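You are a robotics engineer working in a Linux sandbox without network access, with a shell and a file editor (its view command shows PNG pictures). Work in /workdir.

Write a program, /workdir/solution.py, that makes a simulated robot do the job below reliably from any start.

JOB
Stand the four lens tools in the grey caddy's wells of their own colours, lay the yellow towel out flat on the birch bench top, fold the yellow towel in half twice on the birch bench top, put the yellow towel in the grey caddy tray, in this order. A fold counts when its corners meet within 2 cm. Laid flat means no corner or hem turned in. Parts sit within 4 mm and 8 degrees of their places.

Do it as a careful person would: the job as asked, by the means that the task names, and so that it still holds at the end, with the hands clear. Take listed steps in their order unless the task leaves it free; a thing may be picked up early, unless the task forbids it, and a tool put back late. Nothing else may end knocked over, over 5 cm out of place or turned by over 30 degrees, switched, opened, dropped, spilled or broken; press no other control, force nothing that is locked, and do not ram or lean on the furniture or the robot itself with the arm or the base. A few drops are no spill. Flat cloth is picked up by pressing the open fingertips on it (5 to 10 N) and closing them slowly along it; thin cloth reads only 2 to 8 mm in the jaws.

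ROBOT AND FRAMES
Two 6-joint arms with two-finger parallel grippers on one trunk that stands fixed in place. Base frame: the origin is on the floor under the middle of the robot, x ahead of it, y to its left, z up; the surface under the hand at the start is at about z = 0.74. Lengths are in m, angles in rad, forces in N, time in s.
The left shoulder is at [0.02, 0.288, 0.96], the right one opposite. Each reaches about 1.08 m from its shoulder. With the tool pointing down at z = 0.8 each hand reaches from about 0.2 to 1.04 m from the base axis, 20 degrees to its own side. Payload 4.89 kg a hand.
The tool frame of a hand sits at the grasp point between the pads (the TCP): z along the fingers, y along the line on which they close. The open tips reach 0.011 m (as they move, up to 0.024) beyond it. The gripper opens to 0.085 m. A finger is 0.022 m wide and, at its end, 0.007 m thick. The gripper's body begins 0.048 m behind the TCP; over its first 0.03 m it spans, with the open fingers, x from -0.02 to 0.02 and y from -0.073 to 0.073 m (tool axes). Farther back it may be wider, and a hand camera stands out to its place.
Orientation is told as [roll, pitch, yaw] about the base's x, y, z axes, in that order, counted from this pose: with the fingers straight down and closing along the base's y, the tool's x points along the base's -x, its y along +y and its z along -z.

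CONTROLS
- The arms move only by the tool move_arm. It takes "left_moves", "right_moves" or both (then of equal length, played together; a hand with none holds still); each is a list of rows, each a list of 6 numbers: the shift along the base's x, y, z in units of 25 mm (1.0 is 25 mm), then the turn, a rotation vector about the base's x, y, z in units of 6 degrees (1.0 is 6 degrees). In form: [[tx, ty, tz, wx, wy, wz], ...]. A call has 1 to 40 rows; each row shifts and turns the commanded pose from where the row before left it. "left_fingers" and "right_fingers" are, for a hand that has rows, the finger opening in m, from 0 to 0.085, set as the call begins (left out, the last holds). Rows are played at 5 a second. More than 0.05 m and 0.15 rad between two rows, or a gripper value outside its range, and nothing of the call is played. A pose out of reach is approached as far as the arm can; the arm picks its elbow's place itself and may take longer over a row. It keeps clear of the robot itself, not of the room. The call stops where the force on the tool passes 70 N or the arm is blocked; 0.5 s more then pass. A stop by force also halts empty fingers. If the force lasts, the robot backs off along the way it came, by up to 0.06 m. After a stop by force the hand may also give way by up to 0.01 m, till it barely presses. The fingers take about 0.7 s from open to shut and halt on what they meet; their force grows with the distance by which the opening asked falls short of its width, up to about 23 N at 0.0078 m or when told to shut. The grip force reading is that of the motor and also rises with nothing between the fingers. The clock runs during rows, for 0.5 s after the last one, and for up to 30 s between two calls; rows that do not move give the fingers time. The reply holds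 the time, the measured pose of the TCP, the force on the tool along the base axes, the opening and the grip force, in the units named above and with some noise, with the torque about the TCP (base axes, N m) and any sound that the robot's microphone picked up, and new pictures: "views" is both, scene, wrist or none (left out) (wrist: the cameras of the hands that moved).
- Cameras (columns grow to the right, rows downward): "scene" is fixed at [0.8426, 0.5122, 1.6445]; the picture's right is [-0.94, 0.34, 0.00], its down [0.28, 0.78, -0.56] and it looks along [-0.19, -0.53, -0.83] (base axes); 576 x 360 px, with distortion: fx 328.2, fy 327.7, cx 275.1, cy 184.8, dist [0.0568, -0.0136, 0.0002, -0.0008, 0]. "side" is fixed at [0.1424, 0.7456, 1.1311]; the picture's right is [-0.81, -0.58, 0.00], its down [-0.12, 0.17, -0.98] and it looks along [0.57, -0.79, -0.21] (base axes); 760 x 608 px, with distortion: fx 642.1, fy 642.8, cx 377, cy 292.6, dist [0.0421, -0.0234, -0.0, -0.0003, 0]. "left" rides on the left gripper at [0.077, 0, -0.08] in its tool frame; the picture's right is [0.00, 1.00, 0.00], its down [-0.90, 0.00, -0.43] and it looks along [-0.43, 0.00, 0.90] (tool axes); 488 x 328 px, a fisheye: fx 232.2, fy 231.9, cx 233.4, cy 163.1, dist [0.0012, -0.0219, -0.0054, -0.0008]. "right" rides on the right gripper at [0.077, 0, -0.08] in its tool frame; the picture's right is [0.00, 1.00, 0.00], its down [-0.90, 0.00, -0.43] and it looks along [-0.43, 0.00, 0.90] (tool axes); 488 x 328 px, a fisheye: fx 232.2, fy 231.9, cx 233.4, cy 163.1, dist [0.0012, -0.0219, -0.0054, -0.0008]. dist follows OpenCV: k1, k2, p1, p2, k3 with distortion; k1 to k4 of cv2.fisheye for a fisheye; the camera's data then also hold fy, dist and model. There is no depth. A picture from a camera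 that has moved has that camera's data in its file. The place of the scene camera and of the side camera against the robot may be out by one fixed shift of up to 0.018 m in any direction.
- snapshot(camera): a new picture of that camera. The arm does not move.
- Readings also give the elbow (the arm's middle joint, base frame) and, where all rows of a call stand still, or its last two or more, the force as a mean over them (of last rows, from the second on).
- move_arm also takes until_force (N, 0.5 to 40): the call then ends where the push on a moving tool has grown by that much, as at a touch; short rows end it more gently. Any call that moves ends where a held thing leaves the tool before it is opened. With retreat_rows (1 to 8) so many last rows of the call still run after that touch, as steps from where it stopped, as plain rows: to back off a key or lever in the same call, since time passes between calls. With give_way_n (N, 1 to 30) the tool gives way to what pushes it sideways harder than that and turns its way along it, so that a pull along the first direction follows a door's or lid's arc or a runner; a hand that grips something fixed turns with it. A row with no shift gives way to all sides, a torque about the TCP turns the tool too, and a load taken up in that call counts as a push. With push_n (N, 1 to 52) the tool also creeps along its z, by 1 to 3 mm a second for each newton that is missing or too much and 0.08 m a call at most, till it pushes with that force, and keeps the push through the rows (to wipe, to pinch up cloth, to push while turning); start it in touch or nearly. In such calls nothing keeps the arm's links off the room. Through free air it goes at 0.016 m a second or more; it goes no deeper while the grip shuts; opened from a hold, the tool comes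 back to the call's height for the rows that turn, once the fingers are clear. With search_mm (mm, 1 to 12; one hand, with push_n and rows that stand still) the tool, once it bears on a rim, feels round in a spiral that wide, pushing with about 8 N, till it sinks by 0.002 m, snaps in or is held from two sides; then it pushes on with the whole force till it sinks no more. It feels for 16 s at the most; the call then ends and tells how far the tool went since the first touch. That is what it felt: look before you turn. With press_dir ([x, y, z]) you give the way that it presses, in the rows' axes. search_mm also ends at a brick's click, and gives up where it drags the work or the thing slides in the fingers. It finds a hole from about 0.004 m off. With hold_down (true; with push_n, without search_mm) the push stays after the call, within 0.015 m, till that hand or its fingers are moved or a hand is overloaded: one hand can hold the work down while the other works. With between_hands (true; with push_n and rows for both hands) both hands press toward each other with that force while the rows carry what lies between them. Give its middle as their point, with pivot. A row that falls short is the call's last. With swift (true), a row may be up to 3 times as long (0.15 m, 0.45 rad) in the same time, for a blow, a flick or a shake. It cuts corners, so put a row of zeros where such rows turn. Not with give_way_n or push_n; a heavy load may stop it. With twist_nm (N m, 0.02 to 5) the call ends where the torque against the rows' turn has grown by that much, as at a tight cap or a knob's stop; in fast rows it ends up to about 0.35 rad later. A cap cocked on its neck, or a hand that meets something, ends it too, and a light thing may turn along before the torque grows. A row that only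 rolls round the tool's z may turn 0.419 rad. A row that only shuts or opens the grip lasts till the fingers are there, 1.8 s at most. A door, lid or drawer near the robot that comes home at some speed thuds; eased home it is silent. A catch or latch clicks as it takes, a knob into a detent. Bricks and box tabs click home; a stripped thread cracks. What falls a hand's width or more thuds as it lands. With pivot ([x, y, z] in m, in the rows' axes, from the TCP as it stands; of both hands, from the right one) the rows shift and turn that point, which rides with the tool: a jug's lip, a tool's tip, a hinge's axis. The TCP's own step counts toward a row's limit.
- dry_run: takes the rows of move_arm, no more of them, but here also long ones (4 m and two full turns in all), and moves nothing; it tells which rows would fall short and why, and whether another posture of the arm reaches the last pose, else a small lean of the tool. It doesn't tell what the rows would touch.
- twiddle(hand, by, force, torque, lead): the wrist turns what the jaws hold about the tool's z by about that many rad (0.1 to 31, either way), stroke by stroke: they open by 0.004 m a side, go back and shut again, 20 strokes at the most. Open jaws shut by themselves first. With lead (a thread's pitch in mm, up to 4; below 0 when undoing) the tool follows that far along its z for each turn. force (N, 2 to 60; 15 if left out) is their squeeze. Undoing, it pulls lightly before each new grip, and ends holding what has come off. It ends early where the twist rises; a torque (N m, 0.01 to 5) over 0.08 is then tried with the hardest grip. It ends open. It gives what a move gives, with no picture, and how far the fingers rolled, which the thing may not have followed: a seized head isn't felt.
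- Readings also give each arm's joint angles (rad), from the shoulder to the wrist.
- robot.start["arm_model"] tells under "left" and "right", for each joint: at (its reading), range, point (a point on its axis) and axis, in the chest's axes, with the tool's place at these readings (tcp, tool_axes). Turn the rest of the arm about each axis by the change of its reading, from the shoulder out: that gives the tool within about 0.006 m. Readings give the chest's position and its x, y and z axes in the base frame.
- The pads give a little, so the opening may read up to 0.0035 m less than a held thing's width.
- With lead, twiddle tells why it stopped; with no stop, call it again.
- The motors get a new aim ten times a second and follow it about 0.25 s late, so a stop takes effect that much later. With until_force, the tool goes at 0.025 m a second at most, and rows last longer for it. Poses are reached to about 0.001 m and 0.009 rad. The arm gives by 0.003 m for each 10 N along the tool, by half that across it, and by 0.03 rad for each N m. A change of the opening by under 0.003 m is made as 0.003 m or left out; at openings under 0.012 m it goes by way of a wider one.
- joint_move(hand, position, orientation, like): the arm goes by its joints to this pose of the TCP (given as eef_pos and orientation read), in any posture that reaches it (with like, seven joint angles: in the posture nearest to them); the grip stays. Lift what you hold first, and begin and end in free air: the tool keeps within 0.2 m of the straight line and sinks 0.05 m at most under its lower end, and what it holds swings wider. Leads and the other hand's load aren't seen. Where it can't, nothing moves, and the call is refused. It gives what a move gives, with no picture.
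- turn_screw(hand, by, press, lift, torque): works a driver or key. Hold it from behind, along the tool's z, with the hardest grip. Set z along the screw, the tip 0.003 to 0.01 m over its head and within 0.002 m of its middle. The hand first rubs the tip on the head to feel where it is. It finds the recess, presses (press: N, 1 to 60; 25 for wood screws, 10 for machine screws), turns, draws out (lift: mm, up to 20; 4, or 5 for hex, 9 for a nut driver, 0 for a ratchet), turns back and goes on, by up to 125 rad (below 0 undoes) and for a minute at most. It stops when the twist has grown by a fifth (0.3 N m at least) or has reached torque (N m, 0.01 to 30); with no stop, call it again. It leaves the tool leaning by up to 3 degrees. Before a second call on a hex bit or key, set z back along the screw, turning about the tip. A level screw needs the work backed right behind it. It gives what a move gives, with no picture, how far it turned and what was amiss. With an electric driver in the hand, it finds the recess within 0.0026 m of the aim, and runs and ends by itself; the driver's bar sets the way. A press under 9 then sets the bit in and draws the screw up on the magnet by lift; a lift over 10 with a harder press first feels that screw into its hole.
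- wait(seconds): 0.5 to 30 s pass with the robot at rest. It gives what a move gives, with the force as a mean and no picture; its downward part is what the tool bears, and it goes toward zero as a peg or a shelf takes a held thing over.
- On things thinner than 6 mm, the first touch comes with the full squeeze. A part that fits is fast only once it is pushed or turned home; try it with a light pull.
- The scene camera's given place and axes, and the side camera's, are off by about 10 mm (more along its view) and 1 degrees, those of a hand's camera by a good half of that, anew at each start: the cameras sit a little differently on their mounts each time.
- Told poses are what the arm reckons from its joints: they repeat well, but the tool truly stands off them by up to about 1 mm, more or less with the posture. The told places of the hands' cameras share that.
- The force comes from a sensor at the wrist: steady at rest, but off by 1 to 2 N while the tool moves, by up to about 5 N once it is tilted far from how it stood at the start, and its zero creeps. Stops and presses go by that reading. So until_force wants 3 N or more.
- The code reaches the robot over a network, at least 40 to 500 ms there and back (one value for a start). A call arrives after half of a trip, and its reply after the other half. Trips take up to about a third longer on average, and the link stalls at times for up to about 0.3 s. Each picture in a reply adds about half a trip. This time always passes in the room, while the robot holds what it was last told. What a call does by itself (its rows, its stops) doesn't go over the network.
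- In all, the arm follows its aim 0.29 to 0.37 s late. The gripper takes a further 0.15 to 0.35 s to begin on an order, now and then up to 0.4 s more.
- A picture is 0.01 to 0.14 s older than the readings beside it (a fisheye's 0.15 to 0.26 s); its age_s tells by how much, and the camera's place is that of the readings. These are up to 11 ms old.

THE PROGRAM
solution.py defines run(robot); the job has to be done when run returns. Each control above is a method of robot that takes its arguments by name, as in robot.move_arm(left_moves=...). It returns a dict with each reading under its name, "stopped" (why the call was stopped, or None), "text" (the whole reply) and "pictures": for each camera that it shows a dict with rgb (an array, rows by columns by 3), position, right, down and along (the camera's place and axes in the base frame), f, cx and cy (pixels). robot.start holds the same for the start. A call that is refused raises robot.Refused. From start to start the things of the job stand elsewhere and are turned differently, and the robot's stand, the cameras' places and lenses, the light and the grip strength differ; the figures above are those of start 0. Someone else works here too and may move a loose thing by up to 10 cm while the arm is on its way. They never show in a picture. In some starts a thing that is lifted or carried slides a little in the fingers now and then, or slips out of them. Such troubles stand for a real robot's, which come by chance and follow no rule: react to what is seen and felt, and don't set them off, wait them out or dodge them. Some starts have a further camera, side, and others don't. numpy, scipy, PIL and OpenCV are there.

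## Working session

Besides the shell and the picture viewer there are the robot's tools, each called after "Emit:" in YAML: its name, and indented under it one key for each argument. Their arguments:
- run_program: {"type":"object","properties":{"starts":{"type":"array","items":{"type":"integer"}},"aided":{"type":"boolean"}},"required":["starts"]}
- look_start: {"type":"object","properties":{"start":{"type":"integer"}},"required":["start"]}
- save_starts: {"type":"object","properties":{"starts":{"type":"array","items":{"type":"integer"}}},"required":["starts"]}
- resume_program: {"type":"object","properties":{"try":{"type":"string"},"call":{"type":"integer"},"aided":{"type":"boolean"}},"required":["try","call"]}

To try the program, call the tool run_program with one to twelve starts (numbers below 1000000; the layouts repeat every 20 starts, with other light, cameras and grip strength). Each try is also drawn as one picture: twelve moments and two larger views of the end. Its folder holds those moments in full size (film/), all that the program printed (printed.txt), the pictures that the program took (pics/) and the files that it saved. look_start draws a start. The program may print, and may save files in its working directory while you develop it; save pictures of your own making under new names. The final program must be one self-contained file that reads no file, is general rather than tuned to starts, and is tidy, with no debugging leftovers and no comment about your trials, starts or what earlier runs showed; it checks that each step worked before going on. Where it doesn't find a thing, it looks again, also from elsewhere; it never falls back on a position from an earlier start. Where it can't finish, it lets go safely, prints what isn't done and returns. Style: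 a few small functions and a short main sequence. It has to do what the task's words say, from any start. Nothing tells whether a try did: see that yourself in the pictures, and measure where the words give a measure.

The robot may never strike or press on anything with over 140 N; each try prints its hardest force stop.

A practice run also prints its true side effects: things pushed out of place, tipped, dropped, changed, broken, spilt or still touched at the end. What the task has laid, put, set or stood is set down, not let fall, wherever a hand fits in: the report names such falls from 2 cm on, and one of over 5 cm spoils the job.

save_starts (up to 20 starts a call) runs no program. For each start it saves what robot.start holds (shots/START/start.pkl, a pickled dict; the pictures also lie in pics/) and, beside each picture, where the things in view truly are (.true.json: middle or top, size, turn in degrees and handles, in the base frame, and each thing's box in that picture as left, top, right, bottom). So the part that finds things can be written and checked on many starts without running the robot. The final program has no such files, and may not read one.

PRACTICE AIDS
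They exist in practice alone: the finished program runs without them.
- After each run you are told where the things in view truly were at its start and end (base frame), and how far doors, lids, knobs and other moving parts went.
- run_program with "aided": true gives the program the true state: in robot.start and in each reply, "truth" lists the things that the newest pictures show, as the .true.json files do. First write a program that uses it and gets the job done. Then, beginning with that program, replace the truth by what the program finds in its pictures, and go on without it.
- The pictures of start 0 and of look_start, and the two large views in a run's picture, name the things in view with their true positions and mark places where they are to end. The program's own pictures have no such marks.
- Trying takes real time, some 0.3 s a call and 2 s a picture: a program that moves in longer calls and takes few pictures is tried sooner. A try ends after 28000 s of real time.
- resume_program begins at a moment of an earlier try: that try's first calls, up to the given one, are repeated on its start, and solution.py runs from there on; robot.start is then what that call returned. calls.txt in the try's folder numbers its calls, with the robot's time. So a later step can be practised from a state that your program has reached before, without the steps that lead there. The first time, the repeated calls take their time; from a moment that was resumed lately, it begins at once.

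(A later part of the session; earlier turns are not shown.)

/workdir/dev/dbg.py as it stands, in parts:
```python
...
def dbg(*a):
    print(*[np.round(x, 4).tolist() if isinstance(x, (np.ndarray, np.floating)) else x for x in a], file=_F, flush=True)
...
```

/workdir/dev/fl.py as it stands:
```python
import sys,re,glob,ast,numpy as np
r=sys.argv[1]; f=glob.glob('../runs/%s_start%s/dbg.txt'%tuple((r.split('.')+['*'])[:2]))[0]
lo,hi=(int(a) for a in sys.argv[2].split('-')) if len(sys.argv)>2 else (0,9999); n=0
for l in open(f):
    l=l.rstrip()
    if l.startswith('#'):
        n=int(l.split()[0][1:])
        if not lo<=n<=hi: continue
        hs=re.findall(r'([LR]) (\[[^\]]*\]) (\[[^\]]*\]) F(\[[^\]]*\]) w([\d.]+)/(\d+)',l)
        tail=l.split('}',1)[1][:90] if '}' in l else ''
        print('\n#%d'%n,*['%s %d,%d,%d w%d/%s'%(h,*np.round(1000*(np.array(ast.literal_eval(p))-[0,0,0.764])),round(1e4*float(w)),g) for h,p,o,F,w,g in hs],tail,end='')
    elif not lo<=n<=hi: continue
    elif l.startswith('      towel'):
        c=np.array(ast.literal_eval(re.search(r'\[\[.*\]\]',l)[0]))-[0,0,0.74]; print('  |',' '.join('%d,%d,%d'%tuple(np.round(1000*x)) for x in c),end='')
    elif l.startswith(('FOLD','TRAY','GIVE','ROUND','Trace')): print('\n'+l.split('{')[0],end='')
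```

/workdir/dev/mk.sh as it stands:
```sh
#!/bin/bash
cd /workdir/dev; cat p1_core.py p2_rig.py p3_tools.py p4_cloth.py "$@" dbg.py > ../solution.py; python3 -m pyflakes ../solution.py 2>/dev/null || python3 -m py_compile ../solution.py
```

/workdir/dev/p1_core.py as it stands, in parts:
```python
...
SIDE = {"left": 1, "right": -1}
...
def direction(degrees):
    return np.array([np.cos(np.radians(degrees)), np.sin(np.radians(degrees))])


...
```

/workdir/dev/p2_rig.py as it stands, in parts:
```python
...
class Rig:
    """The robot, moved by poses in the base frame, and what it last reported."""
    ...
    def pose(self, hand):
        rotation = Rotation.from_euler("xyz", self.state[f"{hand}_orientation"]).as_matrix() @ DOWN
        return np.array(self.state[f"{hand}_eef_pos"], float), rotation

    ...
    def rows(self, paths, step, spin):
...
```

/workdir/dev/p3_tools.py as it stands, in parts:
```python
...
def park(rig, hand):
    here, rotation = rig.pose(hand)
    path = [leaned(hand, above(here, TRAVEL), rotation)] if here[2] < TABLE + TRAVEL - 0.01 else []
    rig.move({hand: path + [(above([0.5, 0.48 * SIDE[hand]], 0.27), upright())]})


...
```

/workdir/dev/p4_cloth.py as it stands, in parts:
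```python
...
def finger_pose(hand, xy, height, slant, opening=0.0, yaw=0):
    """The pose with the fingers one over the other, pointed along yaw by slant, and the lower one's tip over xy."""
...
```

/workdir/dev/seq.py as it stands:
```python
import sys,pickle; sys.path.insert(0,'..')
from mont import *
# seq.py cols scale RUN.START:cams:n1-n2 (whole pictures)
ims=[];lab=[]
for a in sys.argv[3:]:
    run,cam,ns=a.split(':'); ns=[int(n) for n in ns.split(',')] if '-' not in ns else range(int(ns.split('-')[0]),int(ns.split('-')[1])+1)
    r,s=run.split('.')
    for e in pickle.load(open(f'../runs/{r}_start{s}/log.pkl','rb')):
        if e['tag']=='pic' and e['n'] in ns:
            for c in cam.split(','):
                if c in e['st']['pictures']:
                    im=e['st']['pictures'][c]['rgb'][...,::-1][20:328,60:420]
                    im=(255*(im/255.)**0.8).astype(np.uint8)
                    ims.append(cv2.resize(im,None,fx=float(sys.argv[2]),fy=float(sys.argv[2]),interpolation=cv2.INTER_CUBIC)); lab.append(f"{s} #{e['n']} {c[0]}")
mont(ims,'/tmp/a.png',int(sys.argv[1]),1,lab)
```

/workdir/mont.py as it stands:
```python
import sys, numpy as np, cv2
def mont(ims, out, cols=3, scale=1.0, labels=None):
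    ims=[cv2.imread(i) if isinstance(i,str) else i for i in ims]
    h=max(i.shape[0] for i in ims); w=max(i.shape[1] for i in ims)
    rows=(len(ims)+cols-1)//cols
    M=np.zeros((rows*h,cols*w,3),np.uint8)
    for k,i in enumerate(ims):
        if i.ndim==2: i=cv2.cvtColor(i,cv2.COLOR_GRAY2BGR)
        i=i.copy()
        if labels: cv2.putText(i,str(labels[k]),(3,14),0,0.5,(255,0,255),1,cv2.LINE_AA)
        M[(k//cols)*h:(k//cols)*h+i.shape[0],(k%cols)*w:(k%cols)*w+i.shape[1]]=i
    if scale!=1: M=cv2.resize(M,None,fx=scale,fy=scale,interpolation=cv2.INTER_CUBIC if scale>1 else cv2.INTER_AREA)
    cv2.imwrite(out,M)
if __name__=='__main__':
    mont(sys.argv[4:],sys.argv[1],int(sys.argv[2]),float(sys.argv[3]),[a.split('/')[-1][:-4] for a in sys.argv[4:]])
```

```bash
cd /workdir/dev; for s in 72:130-144 74:137-151 89:174-188 78:154-185; do echo "=== $s"; python3 fl.py 042.${s%:*} ${s#*:} | cut -c1-200; grep -h "REPORT far" ../runs/042_start${s%:*}/dbg.txt | cut -c1-200; done
```

```text
=== 72:130-144

#130 L 745,115,281 w853/0 R 539,-266,256 w853/0 
FOLD1 [0.16, 0.2934, 0.1598, 0.3051] [0.0022, 0.0009, 0.0061, 0.0077] ('TRUE', [10, 20], 0.751) [0] 
#131 L 532,179,-23 w753/0 R 534,56,-24 w753/0 
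#132 L 576,179,-25 w753/0 R 575,56,-25 w753/0   | 844,196,11 843,194,1 552,190,-29 537,194,-13
#133 L 562,181,-10 w505/0 R 563,55,-10 w505/0   | 844,196,11 843,194,1 553,189,-12 536,192,8
#134 L 551,182,-3 w245/0 R 551,54,-2 w245/0   | 844,196,11 843,194,1 555,189,0 537,192,21
#135 L 542,183,0 w31/27 R 542,54,-2 w37/7   | 830,187,12 832,185,1 553,186,11 531,185,35
#136 L 496,182,128 w31/27 R 495,54,129 w37/6   | 703,194,12 705,191,1 500,186,136 491,185,166
#137 L 551,179,120 w31/27 R 550,50,119 w37/7   | 703,194,12 705,191,1 551,183,127 551,181,158
#138 L 600,179,92 w31/27 R 599,51,92 w37/7   | 703,194,12 705,191,1 597,183,100 602,182,130
#139 L 645,179,56 w31/26 R 644,50,55 w37/6   | 703,194,12 705,191,1 638,183,66 651,181,93
#140 L 676,180,28 w31/26 R 675,51,28 w37/7   | 703,194,12 705,191,1 665,184,40 684,182,63
#141 L 692,179,12 w31/27 R 688,50,15 w37/7   | 703,194,12 705,191,1 680,183,25 701,181,46
#142 L 692,179,12 w301/0 R 688,50,15 w295/0   | 705,194,5 705,192,1 686,176,41 710,179,39
#143 L 718,191,41 w301/0 R 710,39,47 w295/0   | 705,194,3 705,192,1 717,185,15 721,185,7
#144 L 687,114,283 w853/0 R 480,-264,255 w853/0 
FOLD2 [0.1578, 0.1584, 0.1605, 0.1612] [0.0075, 0.0125, 0.0025, 0.0025] ('TRUE', [3, 9, 18, 19, 19, 20], 0.775) [0] 
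REPORT far [[0.7111, 0.1948], [0.7098, 0.0349]] [-0.1363, -0.0043] 0.1297 {'left': array([0.55710962, 0.17585868]), 'right': array([0.55710962, 0.06038695])}
=== 74:137-151

#137 L 729,2,285 w848/0 R 539,-379,255 w848/0 
FOLD1 [0.1595, 0.2959, 0.1608, 0.3101] [0.0046, 0.0026, 0.0033, 0.0098] ('TRUE', [6, 21], 0.751) [0] 
#138 L 532,67,-24 w748/0 R 533,-57,-25 w748/0 
#139 L 576,67,-25 w748/0 R 576,-57,-24 w748/0   | 848,82,3 535,83,-11 553,79,-29 843,80,1
#140 L 562,69,-10 w500/0 R 562,-58,-11 w500/0   | 848,82,3 539,79,4 552,78,-10 843,80,1
#141 L 551,70,-3 w239/0 R 551,-59,-2 w239/0   | 847,82,3 540,79,18 548,79,9 842,80,1
#142 L 541,70,-1 w48/20 R 541,-59,-1 w112/31   | 831,89,4 536,78,26 545,78,18 828,86,1
#143 L 496,70,129 w28/32 R 496,-59,128 w43/8   | 700,89,4 492,74,168 497,78,147 698,86,1
#144 L 546,73,123 w28/32 R 547,-56,122 w43/8   | 701,89,4 546,77,163 545,81,141 698,86,1
#145 L 595,72,95 w28/31 R 598,-56,95 w43/8   | 701,89,4 597,77,134 594,81,113 698,86,1
#146 L 641,72,57 w28/32 R 643,-56,56 w43/7   | 701,89,4 647,77,95 638,80,76 698,86,1
#147 L 673,72,28 w28/32 R 676,-56,28 w41/8   | 701,89,4 683,77,64 670,80,49 698,86,1
#148 L 689,73,13 w28/32 R 692,-56,14 w41/7   | 701,89,5 699,78,48 685,81,34 698,86,1
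#149 L 689,72,13 w300/0 R 692,-56,14 w300/0   | 701,89,3 707,73,39 681,72,48 698,86,1
#150 L 716,84,40 w300/0 R 717,-68,40 w300/0   | 701,89,3 720,79,4 715,81,17 698,86,1
#151 L 682,8,282 w853/0 R 477,-372,256 w848/0   | 701,89,3 720,79,4 715,82,17 698,86,1
FOLD2 [0.1614, 0.1586, 0.1632, 0.1611] [0.0076, 0.0013, 0.0026, 0.0038] ('TRUE', [5, 14, 21, 21, 23, 24], 0.762) [0] 
REPORT far [[0.7053, 0.0879], [0.7075, -0.0716]] [-0.1437, 0.0037] 0.1329 {'left': array([0.55715915, 0.06348316]), 'right': array([ 0.55715915, -0.05252109])}
=== 89:174-188

#174 L 780,100,284 w851/0 R 591,-279,256 w848/0 
FOLD1 [0.1563, 0.2959, 0.1603, 0.31] [0.0023, 0.0012, 0.006, 0.0066] ('TRUE', [4, 20], 0.755) [0] 
#175 L 582,167,-24 w752/0 R 584,44,-25 w749/0 
#176 L 627,167,-25 w752/0 R 626,44,-24 w749/0   | 598,178,-23 893,179,10 895,180,13 584,182,-5
#177 L 613,169,-10 w499/0 R 613,42,-11 w499/0   | 597,178,-4 893,179,10 895,180,13 588,181,14
#178 L 602,169,-3 w240/0 R 602,41,-3 w240/0   | 597,177,9 893,179,10 895,180,13 591,178,34
#179 L 592,170,-1 w38/5 R 592,41,0 w45/22   | 588,170,25 878,178,10 879,180,13 581,177,36
#180 L 547,169,128 w35/4 R 546,41,128 w38/21   | 545,169,156 756,180,11 757,181,14 544,176,168
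#181 L 604,168,121 w35/4 R 602,41,120 w38/22   | 603,167,149 756,180,10 758,182,13 605,174,160
#182 L 653,167,92 w35/3 R 652,42,93 w38/22   | 654,167,121 756,180,10 758,182,13 657,174,131
#183 L 699,167,55 w35/3 R 697,41,56 w38/22   | 700,166,84 756,180,10 758,182,13 706,174,92
#184 L 730,167,28 w35/3 R 725,42,30 w38/22   | 733,166,56 756,180,10 758,182,13 741,174,63
#185 L 744,167,14 w35/4 R 737,42,18 w38/22   | 747,166,43 758,180,8 758,182,11 754,173,49
#186 L 744,167,15 w294/0 R 737,42,17 w301/0   | 757,161,40 758,181,7 759,182,9 759,167,44
#187 L 768,179,44 w294/0 R 753,30,53 w301/0   | 767,171,13 758,181,7 759,182,9 771,176,2
#188 L 739,104,282 w851/0 R 534,-276,256 w851/0 
FOLD2 [0.1584, 0.1592, 0.1599, 0.1586] [0.0066, 0.0073, 0.0021, 0.0019] ('TRUE', [2, 13, 14, 15, 15, 15], 0.764) [0] 
REPORT far [[0.7638, 0.1824], [0.7618, 0.0261]] [-0.1357, 0.0017] 0.1307 {'left': array([0.60777815, 0.16311106]), 'right': array([0.60777815, 0.04721671])}
=== 78:154-185

#154 L 600,101,282 w851/0 R 395,-278,256 w851/0 
FOLD1 [0.1581, 0.2989, 0.1578, 0.2946] [0.0027, 0.0015, 0.0024, 0.0074] ('TRUE', [5, 5], 0.752) [0] 
#155 L 389,168,113 w751/0 R 385,47,112 w751/0  left hand out of reach, approached as far as the arm can: row 14 (row 14: the arm would m
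#156 L 426,168,-16 w755/1 R 429,47,-25 w751/0  left hand out of reach, approached as far as the arm can: row 15 (row 15: the arm would m  | 692,184,3 690,186,7 410,183,-31 411,181,-32
#157 L 417,169,-19 w559/13 R 414,45,-11 w511/2  left hand out of reach, approached as far as the arm can: row 1 (row 1: the arm would mee  | 689,185,3 687,187,7 411,183,-31 412,181,-32
#158 L 414,169,-21 w481/24 R 403,44,-3 w255/3  left hand out of reach, approached as far as the arm can: row 1 (row 1: the arm would mee  | 687,185,3 685,188,7 411,183,-31 417,179,-29
#159 L 414,169,-21 w481/23 R 397,44,1 w67/14  left hand out of reach, approached as far as the arm can: row 1 (row 1: the arm would mee  | 685,182,3 682,184,7 411,183,-31 418,179,-29
#160 L 361,170,134 w37/23 R 350,44,128 w44/24   | 557,196,4 548,199,7 368,181,128 374,176,92
#161 L 397,184,121 w33/24 R 399,57,122 w44/24   | 560,195,5 552,198,6 396,196,115 397,189,77
#162 L 447,184,93 w33/24 R 449,57,93 w44/24   | 560,195,5 552,198,6 440,197,88 428,190,52
#163 L 491,184,55 w33/24 R 494,57,56 w44/23   | 560,195,5 552,198,6 477,196,53 459,189,19
#164 L 523,184,29 w33/24 R 526,57,28 w44/24   | 560,195,5 552,198,6 503,197,31 470,189,12
#165 L 540,184,13 w33/24 R 541,57,14 w44/24   | 560,195,5 553,198,6 517,196,17 481,189,8
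#166 L 539,184,13 w303/0 R 541,57,13 w303/0   | 560,195,5 553,198,4 519,195,18 477,187,8
#167 L 566,195,40 w303/0 R 569,45,40 w303/0   | 560,195,4 553,199,3 528,198,6 480,186,8
#168 L 533,121,282 w851/0 R 328,-260,256 w847/0 
FOLD2 [0.1581, 0.1388, 0.1631, 0.1488] [0.0035, 0.0007, 0.0034, 0.0044] ('TRUE', [8, 25, 32, 50, 74, 81], 0.776) [0] 
#169 R 616,-198,216 w847/0 
#170 R 454,-197,146 w847/0 
#171 L 583,120,50 w703/0 
#172 L 583,118,-8 w703/0  stopped in row 7 (left hand): the force on the tool changed by as much as was asked; the 
#173 L 539,118,-8 w707/1   | 532,195,3 525,198,3 498,197,6 451,186,8
#174 L 548,118,51 w703/0 
#175 L 510,125,242 w851/0 R 303,-255,256 w847/0   | 532,195,3 525,198,3 499,198,6 451,186,8
#176 L 500,480,247 w851/0 
#177 R 358,120,64 w747/0  right hand out of reach, approached as far as the arm can: row 16 (row 16: the arm would 
#178 R 358,120,63 w747/0  right hand out of reach, approached as far as the arm can: row 1 (row 1: the arm would me
#179 R 358,121,63 w500/0  right hand out of reach, approached as far as the arm can: row 1 (row 1: the arm would me
#180 R 358,121,63 w241/0  right hand out of reach, approached as far as the arm can: row 1 (row 1: the arm would me
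#181 R 358,121,63 w0/19  right hand out of reach, approached as far as the arm can: row 1 (row 1: the arm would me
#182 R 358,121,63 w400/0 
#183 R 358,120,136 w400/0 
#184 L 664,170,402 w851/0 R 459,-249,257 w851/0 
#185 L 512,121,402 w851/0 R 307,-259,256 w851/0 
ROUND cover 0.23 False [0.1586, 0.1376, 0.1624, 0.1459] [0.0033, 0.0012, 0.0057, 0.0057] [0.0468, 0.3401] 
REPORT far [[0.5568, 0.1996], [0.559, 0.0415]] [-0.1437, 0.0143] 0.1311 {'left': array([0.4104182, 0.1642994]), 'right': array([0.4104182 , 0.05055389])}
```

```bash
cd /workdir/dev; grep -E "^#(155|156|157|177|178) " ../runs/042_start78/dbg.txt | cut -c1-420; python3 - <<'PY'
import pickle
for e in pickle.load(open('../runs/042_start78/log.pkl','rb')):
    if e['tag']=='pic' and e['n'] in (155,156,157,177,178): print(e['n'], [l for l in e['st']['text'].split('\n') if 'reach' in l or 'joint' in l or 'elbow' in l])
PY
python3 seq.py 6 0.75 042.72:left,right:132,135,136,141,142,143 042.74:left,right:139,142,143,148,149,150
```

```text
#155 t=366.3 r=1076 18 L [0.3893, 0.1677, 0.8773] [43, -12, -100] F[0.9, 1.0, -0.6] w0.0751/0 R [0.385, 0.0468, 0.876] [-44, -11, 101] F[-0.5, 0.5, 1.0] w0.0751/0 {'views': 'wrist', 'left_fingers': 0.075, 'right_fingers': 0.075} left hand out of reach, approached as far as the arm can: row 14 (row 14: the arm would meet the robot's body;
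#156 t=372.8 r=1093 15 L [0.4256, 0.168, 0.7476] [44, -12, -101] F[-1.6, 0.3, 0.7] w0.0755/1 R [0.4292, 0.0467, 0.739] [-44, -12, 101] F[-0.3, 0.3, 0.3] w0.0751/0 {'views': 'both', 'until_force': 5} left hand out of reach, approached as far as the arm can: row 15 (row 15: the arm would meet the robot's body;
#157 t=374.5 r=1102 3 L [0.4174, 0.1689, 0.7448] [42, -12, -100] F[-22.4, 3.8, -10.0] w0.0559/13 R [0.4145, 0.0451, 0.7529] [-44, -12, 101] F[-2.7, 1.9, -3.4] w0.0511/2 {'views': 'wrist', 'left_fingers': 0.05, 'right_fingers': 0.05} left hand out of reach, approached as far as the arm can: row 1 (row 1: the arm would meet the robot's body; s
#177 t=418.0 r=1257 18 R [0.358, 0.1202, 0.8276] [-61, -8, 104] F[-0.9, 1.5, 0.6] w0.0747/0 {'views': 'wrist', 'right_fingers': 0.075} right hand out of reach, approached as far as the arm can: row 16 (row 16: the arm would meet the robot's body
#178 t=419.0 r=1260 11 R [0.3577, 0.1203, 0.8266] [-61, -8, 104] F[-1.2, 1.7, 0.6] w0.0747/0 {'views': 'both', 'until_force': 5} right hand out of reach, approached as far as the arm can: row 1 (row 1: the arm would meet the robot's body; 
155 ['left_joint angles: [0.278, 0.269, 0.0, 2.789, 3.834, 1.494, -1.347]', 'left_elbow: [0.166, 0.382, 1.37]', "left hand out of reach, approached as far as the arm can: row 14 (row 14: the arm would meet the robot's body; short by 0.004 m and 0.017 rad)", 'right_joint angles: [0.864, 0.457, 0.0, 2.29, 3.478, 1.899, -0.944]', 'right_elbow: [0.177, -0.2731, 1.3411]', "left joints allow a turn about the tool's z of: [1.571, -4.363]", "right joints allow a turn about the tool's z of: [4.014, -2.094]"]
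156 ['left_joint angles: [0.23, 0.986, 0.0, 2.637, 4.407, 1.454, -1.4]', 'left_elbow: [0.4031, 0.3321, 1.1949]', "left hand out of reach, approached as far as the arm can: row 15 (row 15: the arm would meet the robot's body; short by 0.008 m and 0.0 rad)", 'right_joint angles: [0.785, 0.881, 0.0, 2.182, 3.821, 1.845, -1.005]', 'right_elbow: [0.287, -0.1828, 1.2311]', "left joints allow a turn about the tool's z of: [1.571, -4.363]", "right joints allow a turn about the tool's z of: [4.014, -1.92]"]
157 ['left_joint angles: [0.227, 0.977, 0.0, 2.655, 4.383, 1.445, -1.396]', 'left_elbow: [0.402, 0.3341, 1.198]', "left hand out of reach, approached as far as the arm can: row 1 (row 1: the arm would meet the robot's body; short by 0.01 m and 0.0 rad)", 'right_joint angles: [0.803, 0.829, 0.0, 2.22, 3.791, 1.845, -0.986]', 'right_elbow: [0.2729, -0.1901, 1.2471]', "left joints allow a turn about the tool's z of: [1.571, -4.363]", "right joints allow a turn about the tool's z of: [4.014, -1.92]"]
177 ['left_joint angles: [-0.442, -0.108, 0.0, 2.018, 1.908, 1.573, -0.442]', 'left_elbow: [0.0211, 0.394, 1.382]', 'right_joint angles: [1.091, 0.831, 0.0, 2.079, 3.822, 2.231, -0.97]', 'right_elbow: [0.1988, -0.1388, 1.247]', "right hand out of reach, approached as far as the arm can: row 16 (row 16: the arm would meet the robot's body; short by 0.017 m and 0.0 rad)", "right joints allow a turn about the tool's z of: [4.014, -2.094]"]
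178 ['left_joint angles: [-0.442, -0.108, 0.0, 2.018, 1.908, 1.573, -0.442]', 'left_elbow: [0.0211, 0.394, 1.382]', 'right_joint angles: [1.091, 0.833, 0.0, 2.077, 3.824, 2.231, -0.97]', 'right_elbow: [0.199, -0.138, 1.2459]', "right hand out of reach, approached as far as the arm can: row 1 (row 1: the arm would meet the robot's body; short by 0.008 m and 0.0 rad)", "right joints allow a turn about the tool's z of: [4.014, -2.094]"]
```

View /tmp/a.png

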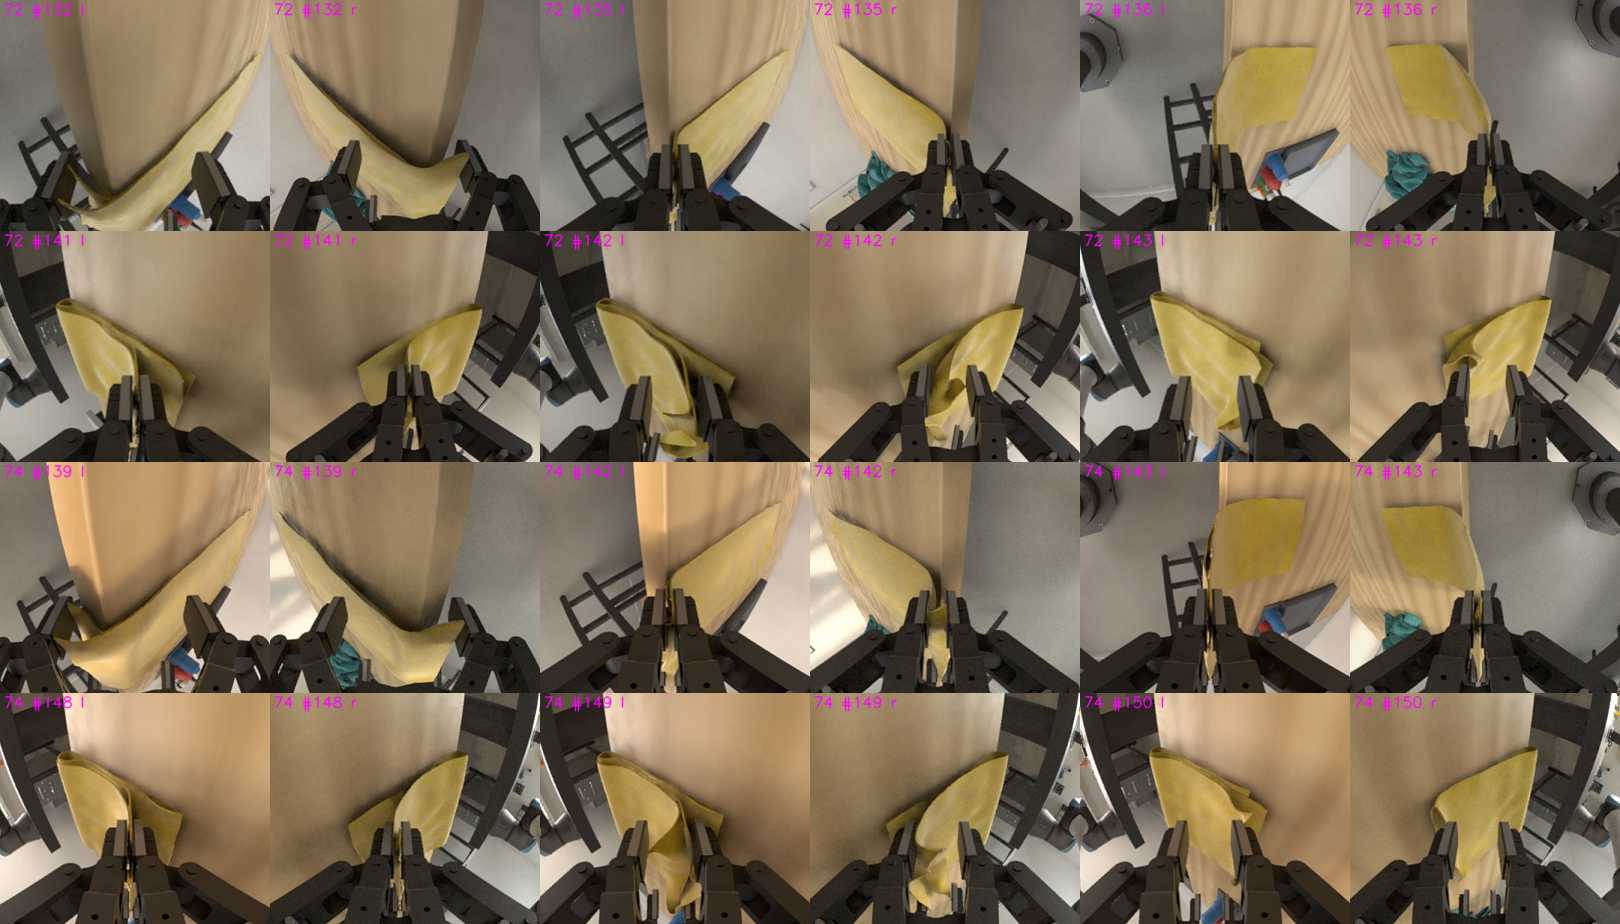

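```bash
cd /workdir/dev; python3 - <<'PY'
import pickle,glob,numpy as np
D=[]
for run in sorted(glob.glob('../runs/042_start*')):
    seen=set()
    for e in pickle.load(open(run+'/log.pkl','rb')):
        if e['tag']=='pic':
            t=next((t for t in e['st'].get('truth') or [] if t['name']=='yellow towel'),None)
            if t and t['lies_open']>0.6:
                c,o=np.array(t['corners']),np.array(t['own_corners'])
                for p in c:
                    d=np.linalg.norm(o-p,axis=1).min()
                    if 0.002<d<0.09: D.append(round(d*1000))
print(np.unique(D,return_counts=True))
PY
for s in 71 81; do grep -h "REPORT far" ../runs/042_start$s/dbg.txt | cut -c1-100; done; python3 fl.py 042.71 144-158 | cut -c1-120;  python3 fl.py 042.89 192-211 | cut -c1-120
```

```text
(array([ 3,  5,  6,  8, 12, 13, 14, 15, 16, 17, 18, 19, 20, 21, 22, 23, 24,
       25, 26, 27, 28, 29, 30, 31, 32, 33, 34, 35, 36, 37, 38, 39, 40, 41,
       42, 43, 44, 45, 46, 47, 48, 49, 50, 51, 52, 54, 55, 56, 57, 58, 59,
       60, 61, 62, 64, 67, 68, 69, 71, 72, 74, 75, 76, 77, 78, 79, 82, 83,
       86, 87, 88, 89]), array([ 1,  5,  1,  1,  2,  3, 11, 79, 77,  4,  7,  2, 12,  6,  2, 14,  7,
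        6, 12, 23, 10, 24, 25, 44, 53, 15,  4, 19, 11,  4, 12,  4,  5, 13,
       25, 20, 36, 12, 33, 10, 10,  4,  2,  4,  5,  6,  6,  4,  1,  4,  8,
        6,  7,  1,  2,  1,  3,  3,  3,  8,  2,  5,  6,  4,  1,  5,  4,  1,
        7,  4,  1,  1]))
REPORT far [[0.6815, 0.1371], [0.678, -0.0218]] [-0.1183, 0.003] 0.131 {'left': array([0.50714809, 0
REPORT far [[0.7251, 0.1362], [0.7242, -0.0222]] [-0.1243, 0.0007] 0.1302 {'left': array([0.55879164

#144 L 697,50,282 w851/0 R 491,-330,256 w851/0 
FOLD1 [0.1589, 0.3057, 0.1581, 0.3117] [0.0052, 0.0005, 0.0098, 0.0057] ('TRUE', [12, 15], 0.757) [0] 
#145 L 483,116,-25 w752/0 R 482,-6,-24 w752/0 
#146 L 525,116,-24 w752/0 R 526,-6,-24 w752/0   | 798,128,5 789,131,17 484,133,1 487,130,-11
#147 L 512,118,-11 w504/0 R 513,-8,-11 w504/0   | 798,128,5 789,131,17 487,131,11 489,128,5
#148 L 501,118,-2 w245/0 R 501,-8,-2 w245/0   | 798,128,5 789,131,17 496,131,21 494,128,15
#149 L 492,118,0 w24/34 R 491,-8,-1 w28/35   | 798,128,5 789,131,17 491,131,24 493,128,21
#150 L 445,119,128 w24/35 R 446,-9,128 w28/35   | 674,134,5 665,136,17 446,132,152 445,129,150
#151 L 522,122,120 w24/35 R 518,-6,121 w28/35   | 675,134,5 666,136,17 523,134,144 522,131,143
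#152 L 571,122,93 w24/34 R 568,-7,93 w24/35   | 675,134,5 666,136,17 571,134,116 570,131,116
#153 L 616,121,56 w24/35 R 614,-6,56 w24/35   | 675,134,5 666,136,17 616,134,79 615,131,79
#154 L 648,121,28 w24/35 R 644,-6,27 w24/35   | 675,134,5 666,136,17 647,134,51 647,131,52
#155 L 664,122,13 w24/35 R 660,-6,13 w24/34   | 676,133,5 667,136,17 663,135,36 662,132,37
#156 L 663,122,13 w304/0 R 660,-6,13 w297/0   | 676,133,3 673,137,6 669,134,26 668,130,27
#157 L 691,133,40 w304/0 R 687,-18,40 w297/0   | 676,134,2 673,138,3 673,137,5 670,134,6
#158 L 656,57,282 w847/0 R 449,-322,256 w851/0 
FOLD2 [0.1592, 0.1574, 0.1603, 0.1547] [0.0028, 0.003, 0.0027, 0.0031] ('TRUE', [2, 4, 5, 5, 6, 7], 0.755) [0] 

#192 L 791,101,-7 w701/0  stopped in row 7 (left hand): the force on the tool changed by as much as was asked; the 
#193 L 737,102,-7 w704/1   | 726,171,23 724,180,9 723,182,11 731,175,7
#194 L 746,101,52 w701/0 
#195 L 707,102,241 w851/0 R 501,-279,256 w851/0   | 727,173,14 724,180,8 724,182,10 733,176,5
#196 L 500,480,246 w851/0 
#197 R 556,104,-22 w752/0 
#198 R 615,103,-20 w752/0 
#199 R 604,101,-10 w506/0   | 728,173,14 725,181,8 725,182,10 734,175,5
#200 R 595,101,-6 w250/0   | 728,173,14 725,181,8 725,182,10 734,176,5
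#201 R 588,101,-7 w112/22   | 724,172,13 723,181,8 723,182,10 731,175,6
#202 R 554,100,48 w35/22   | 639,176,11 641,184,6 640,185,8 650,178,3
#203 R 714,101,53 w35/22   | 680,176,1 642,183,1 645,183,2 665,175,1
#204 R 821,77,54 w35/22   | 781,182,1 763,187,7 761,189,2 772,178,1
#205 R 894,1,58 w35/22   | 939,103,1 929,120,6 928,123,2 929,107,1
#206 R 892,-109,57 w35/22   | 971,-25,1 968,-6,5 968,-3,1 963,-17,1
#207 R 892,-179,46 w35/22   | 978,-93,8 972,-80,34 974,-75,34 970,-74,35
#208 R 892,-234,18 w35/22   | 978,-129,7 972,-111,10 973,-105,7 969,-102,6
#209 R 892,-233,18 w355/0   | 978,-129,7 972,-110,9 974,-104,6 970,-102,6
#210 R 870,-272,85 w355/0 
#211 R 892,-200,219 w848/0   | 978,-129,7 972,-111,9 973,-105,6 969,-102,6
FOLD2 [0.1623, 0.1557, 0.1569, 0.1585] [0.0054, 0.0062, 0.0015, 0.0037] ('TRUE', [5, 7, 10, 19, 25, 28], 0.765) [0] 
```

```bash
cd /workdir/dev; for s in 71 72 74 81; do python3 fl.py 042.$s | grep -B17 -A0 "^FOLD2" | tail -18 | head -15 | cut -c1-100 | tail -13; echo; done; python3 seq.py 7 0.65 042.89:right:198-204 042.71:right:168-174 042.74:right:161-167 042.81:right:211-217
```

```text
#167 R 455,58,-21 w752/0 
#168 R 515,59,-21 w752/0   | 627,133,2 625,138,3 623,137,5 619,135,7
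#169 R 503,57,-9 w504/0   | 627,133,2 625,138,2 624,137,4 619,135,7
#170 R 494,56,-6 w245/0   | 627,133,2 625,138,3 624,137,4 619,135,7
#171 R 487,56,-5 w66/34   | 625,134,2 622,138,3 619,137,5 615,135,7
#172 R 453,56,47 w59/34   | 548,136,2 546,140,2 544,139,4 540,137,6
#173 R 613,56,53 w59/35   | 556,138,1 557,141,2 586,139,1 594,136,1
#174 R 718,33,53 w59/35   | 691,138,1 700,135,1 737,117,1 742,110,1
#175 R 790,-47,58 w59/35   | 843,45,1 846,36,1 861,-2,1 860,-11,1
#176 R 789,-157,57 w59/34   | 864,-75,1 866,-84,1 870,-122,1 867,-130,1
#177 R 789,-228,47 w59/35   | 863,-124,30 867,-132,28 869,-137,20 869,-140,6
#178 R 790,-281,17 w59/34   | 865,-156,6 870,-163,6 871,-167,7 870,-175,5
#179 R 790,-281,17 w347/0 

#153 R 504,111,-21 w753/0 
#154 R 565,112,-21 w753/0   | 672,194,5 672,191,1 670,186,16 677,185,9
#155 R 553,110,-10 w499/0   | 673,194,5 673,191,1 670,186,16 677,185,9
#156 R 544,109,-6 w245/0   | 673,194,5 673,191,1 671,186,16 677,185,9
#157 R 537,109,-6 w81/17   | 668,194,5 668,192,1 665,187,16 672,186,9
#158 R 503,108,49 w77/17   | 592,194,5 592,192,1 592,186,17 597,186,9
#159 R 663,109,53 w71/16   | 605,197,1 603,194,1 620,191,1 616,188,1
#160 R 771,86,53 w71/16   | 736,203,1 726,203,2 740,191,1 730,196,1
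#161 R 842,1,59 w71/15   | 904,101,1 897,108,2 898,90,1 895,100,1
#162 R 842,-109,56 w68/15   | 929,-15,1 924,-6,2 920,-23,1 920,-13,1
#163 R 842,-179,47 w68/15   | 931,-90,10 927,-82,28 926,-89,5 921,-86,8
#164 R 842,-232,18 w71/15   | 933,-122,6 927,-113,7 925,-122,5 924,-116,5
#165 R 842,-232,18 w353/0 

#160 R 504,7,-21 w748/0 
#161 R 564,7,-21 w748/0 
#162 R 553,5,-9 w500/1 
#163 R 544,4,-5 w244/0   | 671,88,3 680,79,5 672,83,20 669,86,1
#164 R 538,4,-7 w140/30   | 667,88,3 676,79,5 668,82,17 665,85,1
#165 R 503,4,49 w116/30   | 593,90,3 602,81,5 595,84,17 591,87,1
#166 R 664,4,53 w41/32   | 599,92,1 612,84,1 616,88,1 596,89,1
#167 R 769,-17,55 w41/32   | 731,102,1 731,95,1 742,95,2 717,102,1
#168 R 843,-98,57 w36/32   | 905,10,1 900,4,1 907,-3,2 895,20,1
#169 R 841,-209,57 w36/32   | 936,-119,1 930,-122,1 934,-132,3 931,-107,1
#170 R 842,-279,48 w36/32   | 940,-188,9 936,-192,8 937,-196,7 933,-181,30
#171 R 840,-332,17 w41/32   | 938,-222,9 933,-226,7 934,-229,6 929,-211,6
#172 R 840,-332,17 w349/0   | 938,-222,8 933,-226,7 935,-229,6 930,-210,5

#210 R 506,55,-21 w749/0 
#211 R 566,54,-20 w749/0   | 675,135,1 667,135,20 673,134,20 669,128,16
#212 R 554,54,-11 w512/2   | 675,135,1 668,135,20 673,133,20 670,128,16
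#213 R 545,53,-7 w259/4 
#214 R 541,53,-4 w72/22   | 675,135,1 665,134,20 671,133,20 668,127,15
#215 R 505,52,49 w64/22   | 601,132,1 592,131,20 598,130,19 594,124,15
#216 R 665,52,53 w64/22   | 629,135,1 648,132,4 639,135,3 634,136,3
#217 R 769,30,52 w61/22   | 777,118,1 792,107,3 786,113,4 782,117,3
#218 R 838,-46,58 w61/22   | 904,9,1 907,-11,3 908,-3,3 907,4,3
#219 R 838,-156,57 w61/21   | 917,-112,1 916,-131,3 918,-124,3 918,-118,4
#220 R 839,-227,47 w61/22   | 919,-136,34 925,-146,5 923,-139,17 923,-136,21
#221 R 840,-281,18 w61/22   | 917,-157,17 923,-175,5 921,-166,5 921,-164,6
#222 R 840,-281,18 w352/0 
```

View /tmp/a.png

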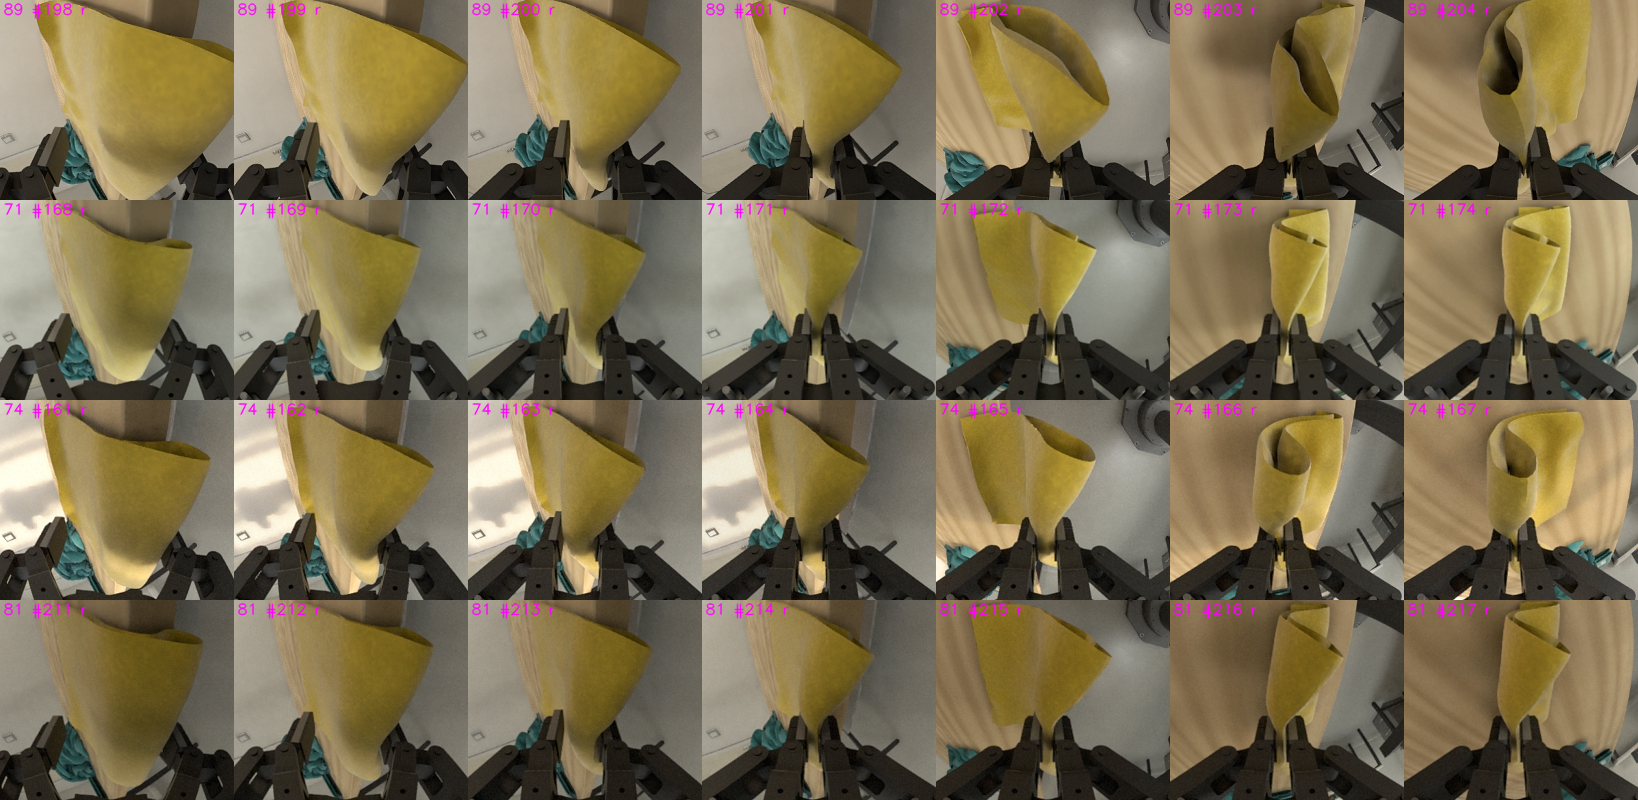

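```bash
cd /workdir/dev; cat > xd.py <<'EOF'
def run(robot):
    import pickle
    rig = Rig(robot); res = {}
    park(rig, "left"); park(rig, "right")
    def test(h, poses):
        p, r = rig.pose(h); rows = []
        for q, s in poses:
            rows.append([*((q - p) / 0.025).tolist(), *(Rotation.from_matrix(s @ r.T).as_rotvec(degrees=True) / 6).tolist()]); p, r = q, s
        return robot._r.dry_run(**{h + "_moves": rows})
    first = 0
    for front in (0.41, 0.46):
        for h, ys in (("left", (0.0, 0.1, 0.2)), ("right", (-0.12, -0.02, 0.08, 0.14))):
            for y in ys:
                for slant in (35, 43, 52, 60):
                    for yaw in (0, 20, 40):
                        xy = np.array([front - 0.003, y]); Y = -SIDE[h] * yaw; back = slant / 1000 * direction(Y)
                        st = test(h, [finger_pose(h, xy - back, 0.1, slant, 0.075, Y), finger_pose(h, xy - back, -0.036, slant, 0.075, Y),
                                      finger_pose(h, xy, -0.036, slant, 0.075, Y), finger_pose(h, xy, 0.006, slant, 0, Y)])
                        res[front, h, y, slant, yaw] = st["text"]
                        if first < 3: dbg(st); first += 1
    pickle.dump(res, open("dry.pkl", "wb"))
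EOF
./mk.sh e8.py xd.py
```

```text
(no output)
```

Emit:
run_program:
  starts: [18]
  aided: true

```text
start 18: the program ran to its end; ended at 71 s after 170 calls; force stops 0; side effects: none; picture: runs/043_start18/film.png
truly, at the start (base frame, m): blue spray bottle middle [0.447, -0.237, 0.787], turned 105.0 degrees; red blower middle [0.459, -0.072, 0.796], turned 54.0 degrees; green swab tube middle [0.541, -0.351, 0.78], turned -100.0 degrees; orange brush middle [0.473, -0.162, 0.781], turned -114.0 degrees; yellow towel middle [0.582, 0.198, 0.756], its own corners [[0.618, 0.196, 0.741], [0.672, 0.136, 0.745], [0.499, 0.199, 0.741], [0.46, 0.272, 0.741]], 32% lying open; birch bench top top [0.753, 0.3, 0.74], turned -90.0 degrees; grey caddy tray top [0.695, -0.2, 0.744], turned -90.0 degrees; grey caddy middle [0.667, -0.2, 0.753], turned -90.0 degrees
truly, at the end (base frame, m): blue spray bottle middle [0.447, -0.237, 0.787], turned 105.0 degrees; red blower middle [0.459, -0.072, 0.796], turned 54.0 degrees; green swab tube middle [0.541, -0.351, 0.78], turned -100.0 degrees; orange brush middle [0.473, -0.162, 0.781], turned -114.0 degrees; yellow towel middle [0.582, 0.198, 0.756], its own corners [[0.618, 0.196, 0.741], [0.672, 0.136, 0.745], [0.499, 0.199, 0.741], [0.46, 0.272, 0.741]], 32% lying open; birch bench top top [0.753, 0.3, 0.74], turned -90.0 degrees; grey caddy tray top [0.695, -0.2, 0.744], turned -90.0 degrees; teal t-shirt middle [0.642, 0.513, 0.784], its own corners (two of the hem, then the upper outer ends) [[0.548, 0.505, 0.743], [0.652, 0.531, 0.742], [0.561, 0.384, 0.752], [0.573, 0.572, 0.741]], the middle of its top edge [0.752, 0.481, 0.745], 12% lying open; folded teal t-shirt middle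 [0.634, 0.796, 0.769], turned -89.0 degrees; grey caddy middle [0.667, -0.2, 0.753], turned -90.0 degrees; folded teal t-shirt middle [0.651, 0.801, 0.749], turned -91.0 degrees
```

```bash
cd /workdir/dev; grep -v "^#" ../runs/043_start18/dbg.txt | cut -c1-900 | head -4; python3 - <<'PY'
import pickle,re,collections
R=pickle.load(open('../runs/043_start18/dry.pkl','rb'))
ex={}
def code(t):
    ls=[l for l in t.split('\n') if 'short' in l]
    if not ls: return 'ok'
    s=' '.join(ls); ex[re.sub(r'[\d.]+','N',s)[:80]]=s
    m=re.findall(r'row (\d+): ([^;]*); short by ([\d.]+)',s)
    return ','.join(r+('B' if 'body' in w else 'J' if 'joint' in w else '?')+'%d'%(1000*float(d)) for r,w,d in m)[:14]
keys=sorted({k[:3] for k in R})
for k in keys:
    print(k,' | '.join(' '.join('%-8s'%code(R[(*k,s,y)]) for y in (0,20,40)) for s in (35,43,52,60)))
for v in list(ex.values())[:4]: print(v[:400])
PY
```

```text
{'stopped': None, 'text': 'every row is in reach', 'every row is in reach': '', 'truth': [{'name': 'blue spray bottle', 'centre': [0.447, -0.237, 0.787], 'size': [0.032, 0.032, 0.095], 'yaw': 105.0, 'tilt': 0, 'foot_top_z': [0.74, 0.835]}, {'name': 'red blower', 'centre': [0.459, -0.072, 0.796], 'size': [0.046, 0.046, 0.112], 'yaw': 54.0, 'tilt': 0, 'foot_top_z': [0.74, 0.852]}, {'name': 'green swab tube', 'centre': [0.541, -0.351, 0.78], 'size': [0.027, 0.027, 0.08], 'yaw': -100.0, 'tilt': 0, 'foot_top_z': [0.74, 0.82]}, {'name': 'orange brush', 'centre': [0.473, -0.162, 0.781], 'size': [0.02, 0.02, 0.082], 'yaw': -114.0, 'tilt': 0, 'foot_top_z': [0.74, 0.822]}, {'name': 'yellow towel', 'centre': [0.582, 0.198, 0.756], 'corners': [[0.46, 0.272, 0.741], [0.461, 0.14, 0.754], [0.672, 0.136, 0.745], [0.671, 0.25, 0.742]], 'top_z': 0.802, 'own_corners': [[0.618, 0.196, 0.741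], [0.672, 0.136
{'stopped': None, 'text': 'every row is in reach', 'every row is in reach': '', 'truth': [{'name': 'blue spray bottle', 'centre': [0.447, -0.237, 0.787], 'size': [0.032, 0.032, 0.095], 'yaw': 105.0, 'tilt': 0, 'foot_top_z': [0.74, 0.835]}, {'name': 'red blower', 'centre': [0.459, -0.072, 0.796], 'size': [0.046, 0.046, 0.112], 'yaw': 54.0, 'tilt': 0, 'foot_top_z': [0.74, 0.852]}, {'name': 'green swab tube', 'centre': [0.541, -0.351, 0.78], 'size': [0.027, 0.027, 0.08], 'yaw': -100.0, 'tilt': 0, 'foot_top_z': [0.74, 0.82]}, {'name': 'orange brush', 'centre': [0.473, -0.162, 0.781], 'size': [0.02, 0.02, 0.082], 'yaw': -114.0, 'tilt': 0, 'foot_top_z': [0.74, 0.822]}, {'name': 'yellow towel', 'centre': [0.582, 0.198, 0.756], 'corners': [[0.46, 0.272, 0.741], [0.461, 0.14, 0.754], [0.672, 0.136, 0.745], [0.671, 0.25, 0.742]], 'top_z': 0.802, 'own_corners': [[0.618, 0.196, 0.741], [0.672, 0.136
{'stopped': None, 'text': 'every row is in reach', 'every row is in reach': '', 'truth': [{'name': 'blue spray bottle', 'centre': [0.447, -0.237, 0.787], 'size': [0.032, 0.032, 0.095], 'yaw': 105.0, 'tilt': 0, 'foot_top_z': [0.74, 0.835]}, {'name': 'red blower', 'centre': [0.459, -0.072, 0.796], 'size': [0.046, 0.046, 0.112], 'yaw': 54.0, 'tilt': 0, 'foot_top_z': [0.74, 0.852]}, {'name': 'green swab tube', 'centre': [0.541, -0.351, 0.78], 'size': [0.027, 0.027, 0.08], 'yaw': -100.0, 'tilt': 0, 'foot_top_z': [0.74, 0.82]}, {'name': 'orange brush', 'centre': [0.473, -0.162, 0.781], 'size': [0.02, 0.02, 0.082], 'yaw': -114.0, 'tilt': 0, 'foot_top_z': [0.74, 0.822]}, {'name': 'yellow towel', 'centre': [0.582, 0.198, 0.756], 'corners': [[0.46, 0.272, 0.741], [0.461, 0.14, 0.754], [0.672, 0.136, 0.745], [0.671, 0.25, 0.742]], 'top_z': 0.802, 'own_corners': [[0.618, 0.196, 0.741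], [0.672, 0.136
(0.41, 'left', 0.0) ok       ok       ok       | 2B21     2B10     ok       | 2B55     2B58     2B16     | 2B88     2B93     1B178   
(0.41, 'left', 0.1) ok       ok       ok       | 2B24     2B14     ok       | 2B59     1B131    1B132    | 2B92     1B169    1B173   
(0.41, 'left', 0.2) 1B33     1B21     ok       | 1B81     1B88     1B51     | 1B118    1B126    1B112    | 1B142    1B149    1B139   
(0.41, 'right', -0.12) ok       ok       ok       | 2B24     1B53     2B13     | 2B59     1B133    1B131    | 1B131    1B168    1B167   
(0.41, 'right', -0.02) ok       ok       ok       | 2B21     2B11     ok       | 2B57     2B58     2B17     | 2B89     2B93     1B184   
(0.41, 'right', 0.08) ok       ok       ok       | 2B17     ok       ok       | 2B52     2B55     ok       | 2B86     2B93     2B59    
(0.41, 'right', 0.14) ok       ok       ok       | 2B14     ok       ok       | 2B50     2B54     ok       | 2B84     2B92     ok      
(0.46, 'left', 0.0) ok       ok       ok       | ok       ok       ok       | 2B48     ok       ok       | 2B89     2B75     ok      
(0.46, 'left', 0.1) ok       ok       ok       | ok       ok       ok       | 2B54     2B28     ok       | 2B92     1B126    1B136   
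(0.46, 'left', 0.2) ok       ok       ok       | 2B50     1B28     ok       | 1B80     1B94     1B61     | 1B113    1B123    1B111   
(0.46, 'right', -0.12) ok       ok       ok       | ok       ok       ok       | 2B55     2B51     ok       | 2B93     1B133    1B133   
(0.46, 'right', -0.02) ok       ok       ok       | ok       ok       ok       | 2B50     2B18     ok       | 2B91     2B76     ok      
(0.46, 'right', 0.08) ok       ok       ok       | ok       ok       ok       | 2B44     ok       ok       | 2B86     2B71     ok      
(0.46, 'right', 0.14) ok       ok       ok       | ok       ok       ok       | 2B41     ok       ok       | 2B85     2B64     ok      
left hand would fall short: row 2, 4 (row 2: the arm would meet the robot's body; short by 0.05 m and 0.0 rad; no clear posture reaches the last pose from here; it does with the tool turned by [0.052, 0.244, -0.052] rad about the base axes)
left hand would fall short: row 2 (row 2: the arm would meet the robot's body; short by 0.014 m and 0.0 rad; another posture of the arm reaches the last pose)
left hand would fall short: row 1, 2, 4 (row 1: the arm would meet the robot's body; short by 0.028 m and 0.192 rad; no clear posture reaches the last pose from here; it does with the tool turned by [0.14, 0.227, -0.052] rad about the base axes)
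left hand would fall short: row 1, 2, 3, 4 (row 1: the arm would meet the robot's body; short by 0.111 m and 0.977 rad; no clear posture reaches the last pose from here; it does with the tool turned by [0.209, 0.157, -0.035] rad about the base axes)
```

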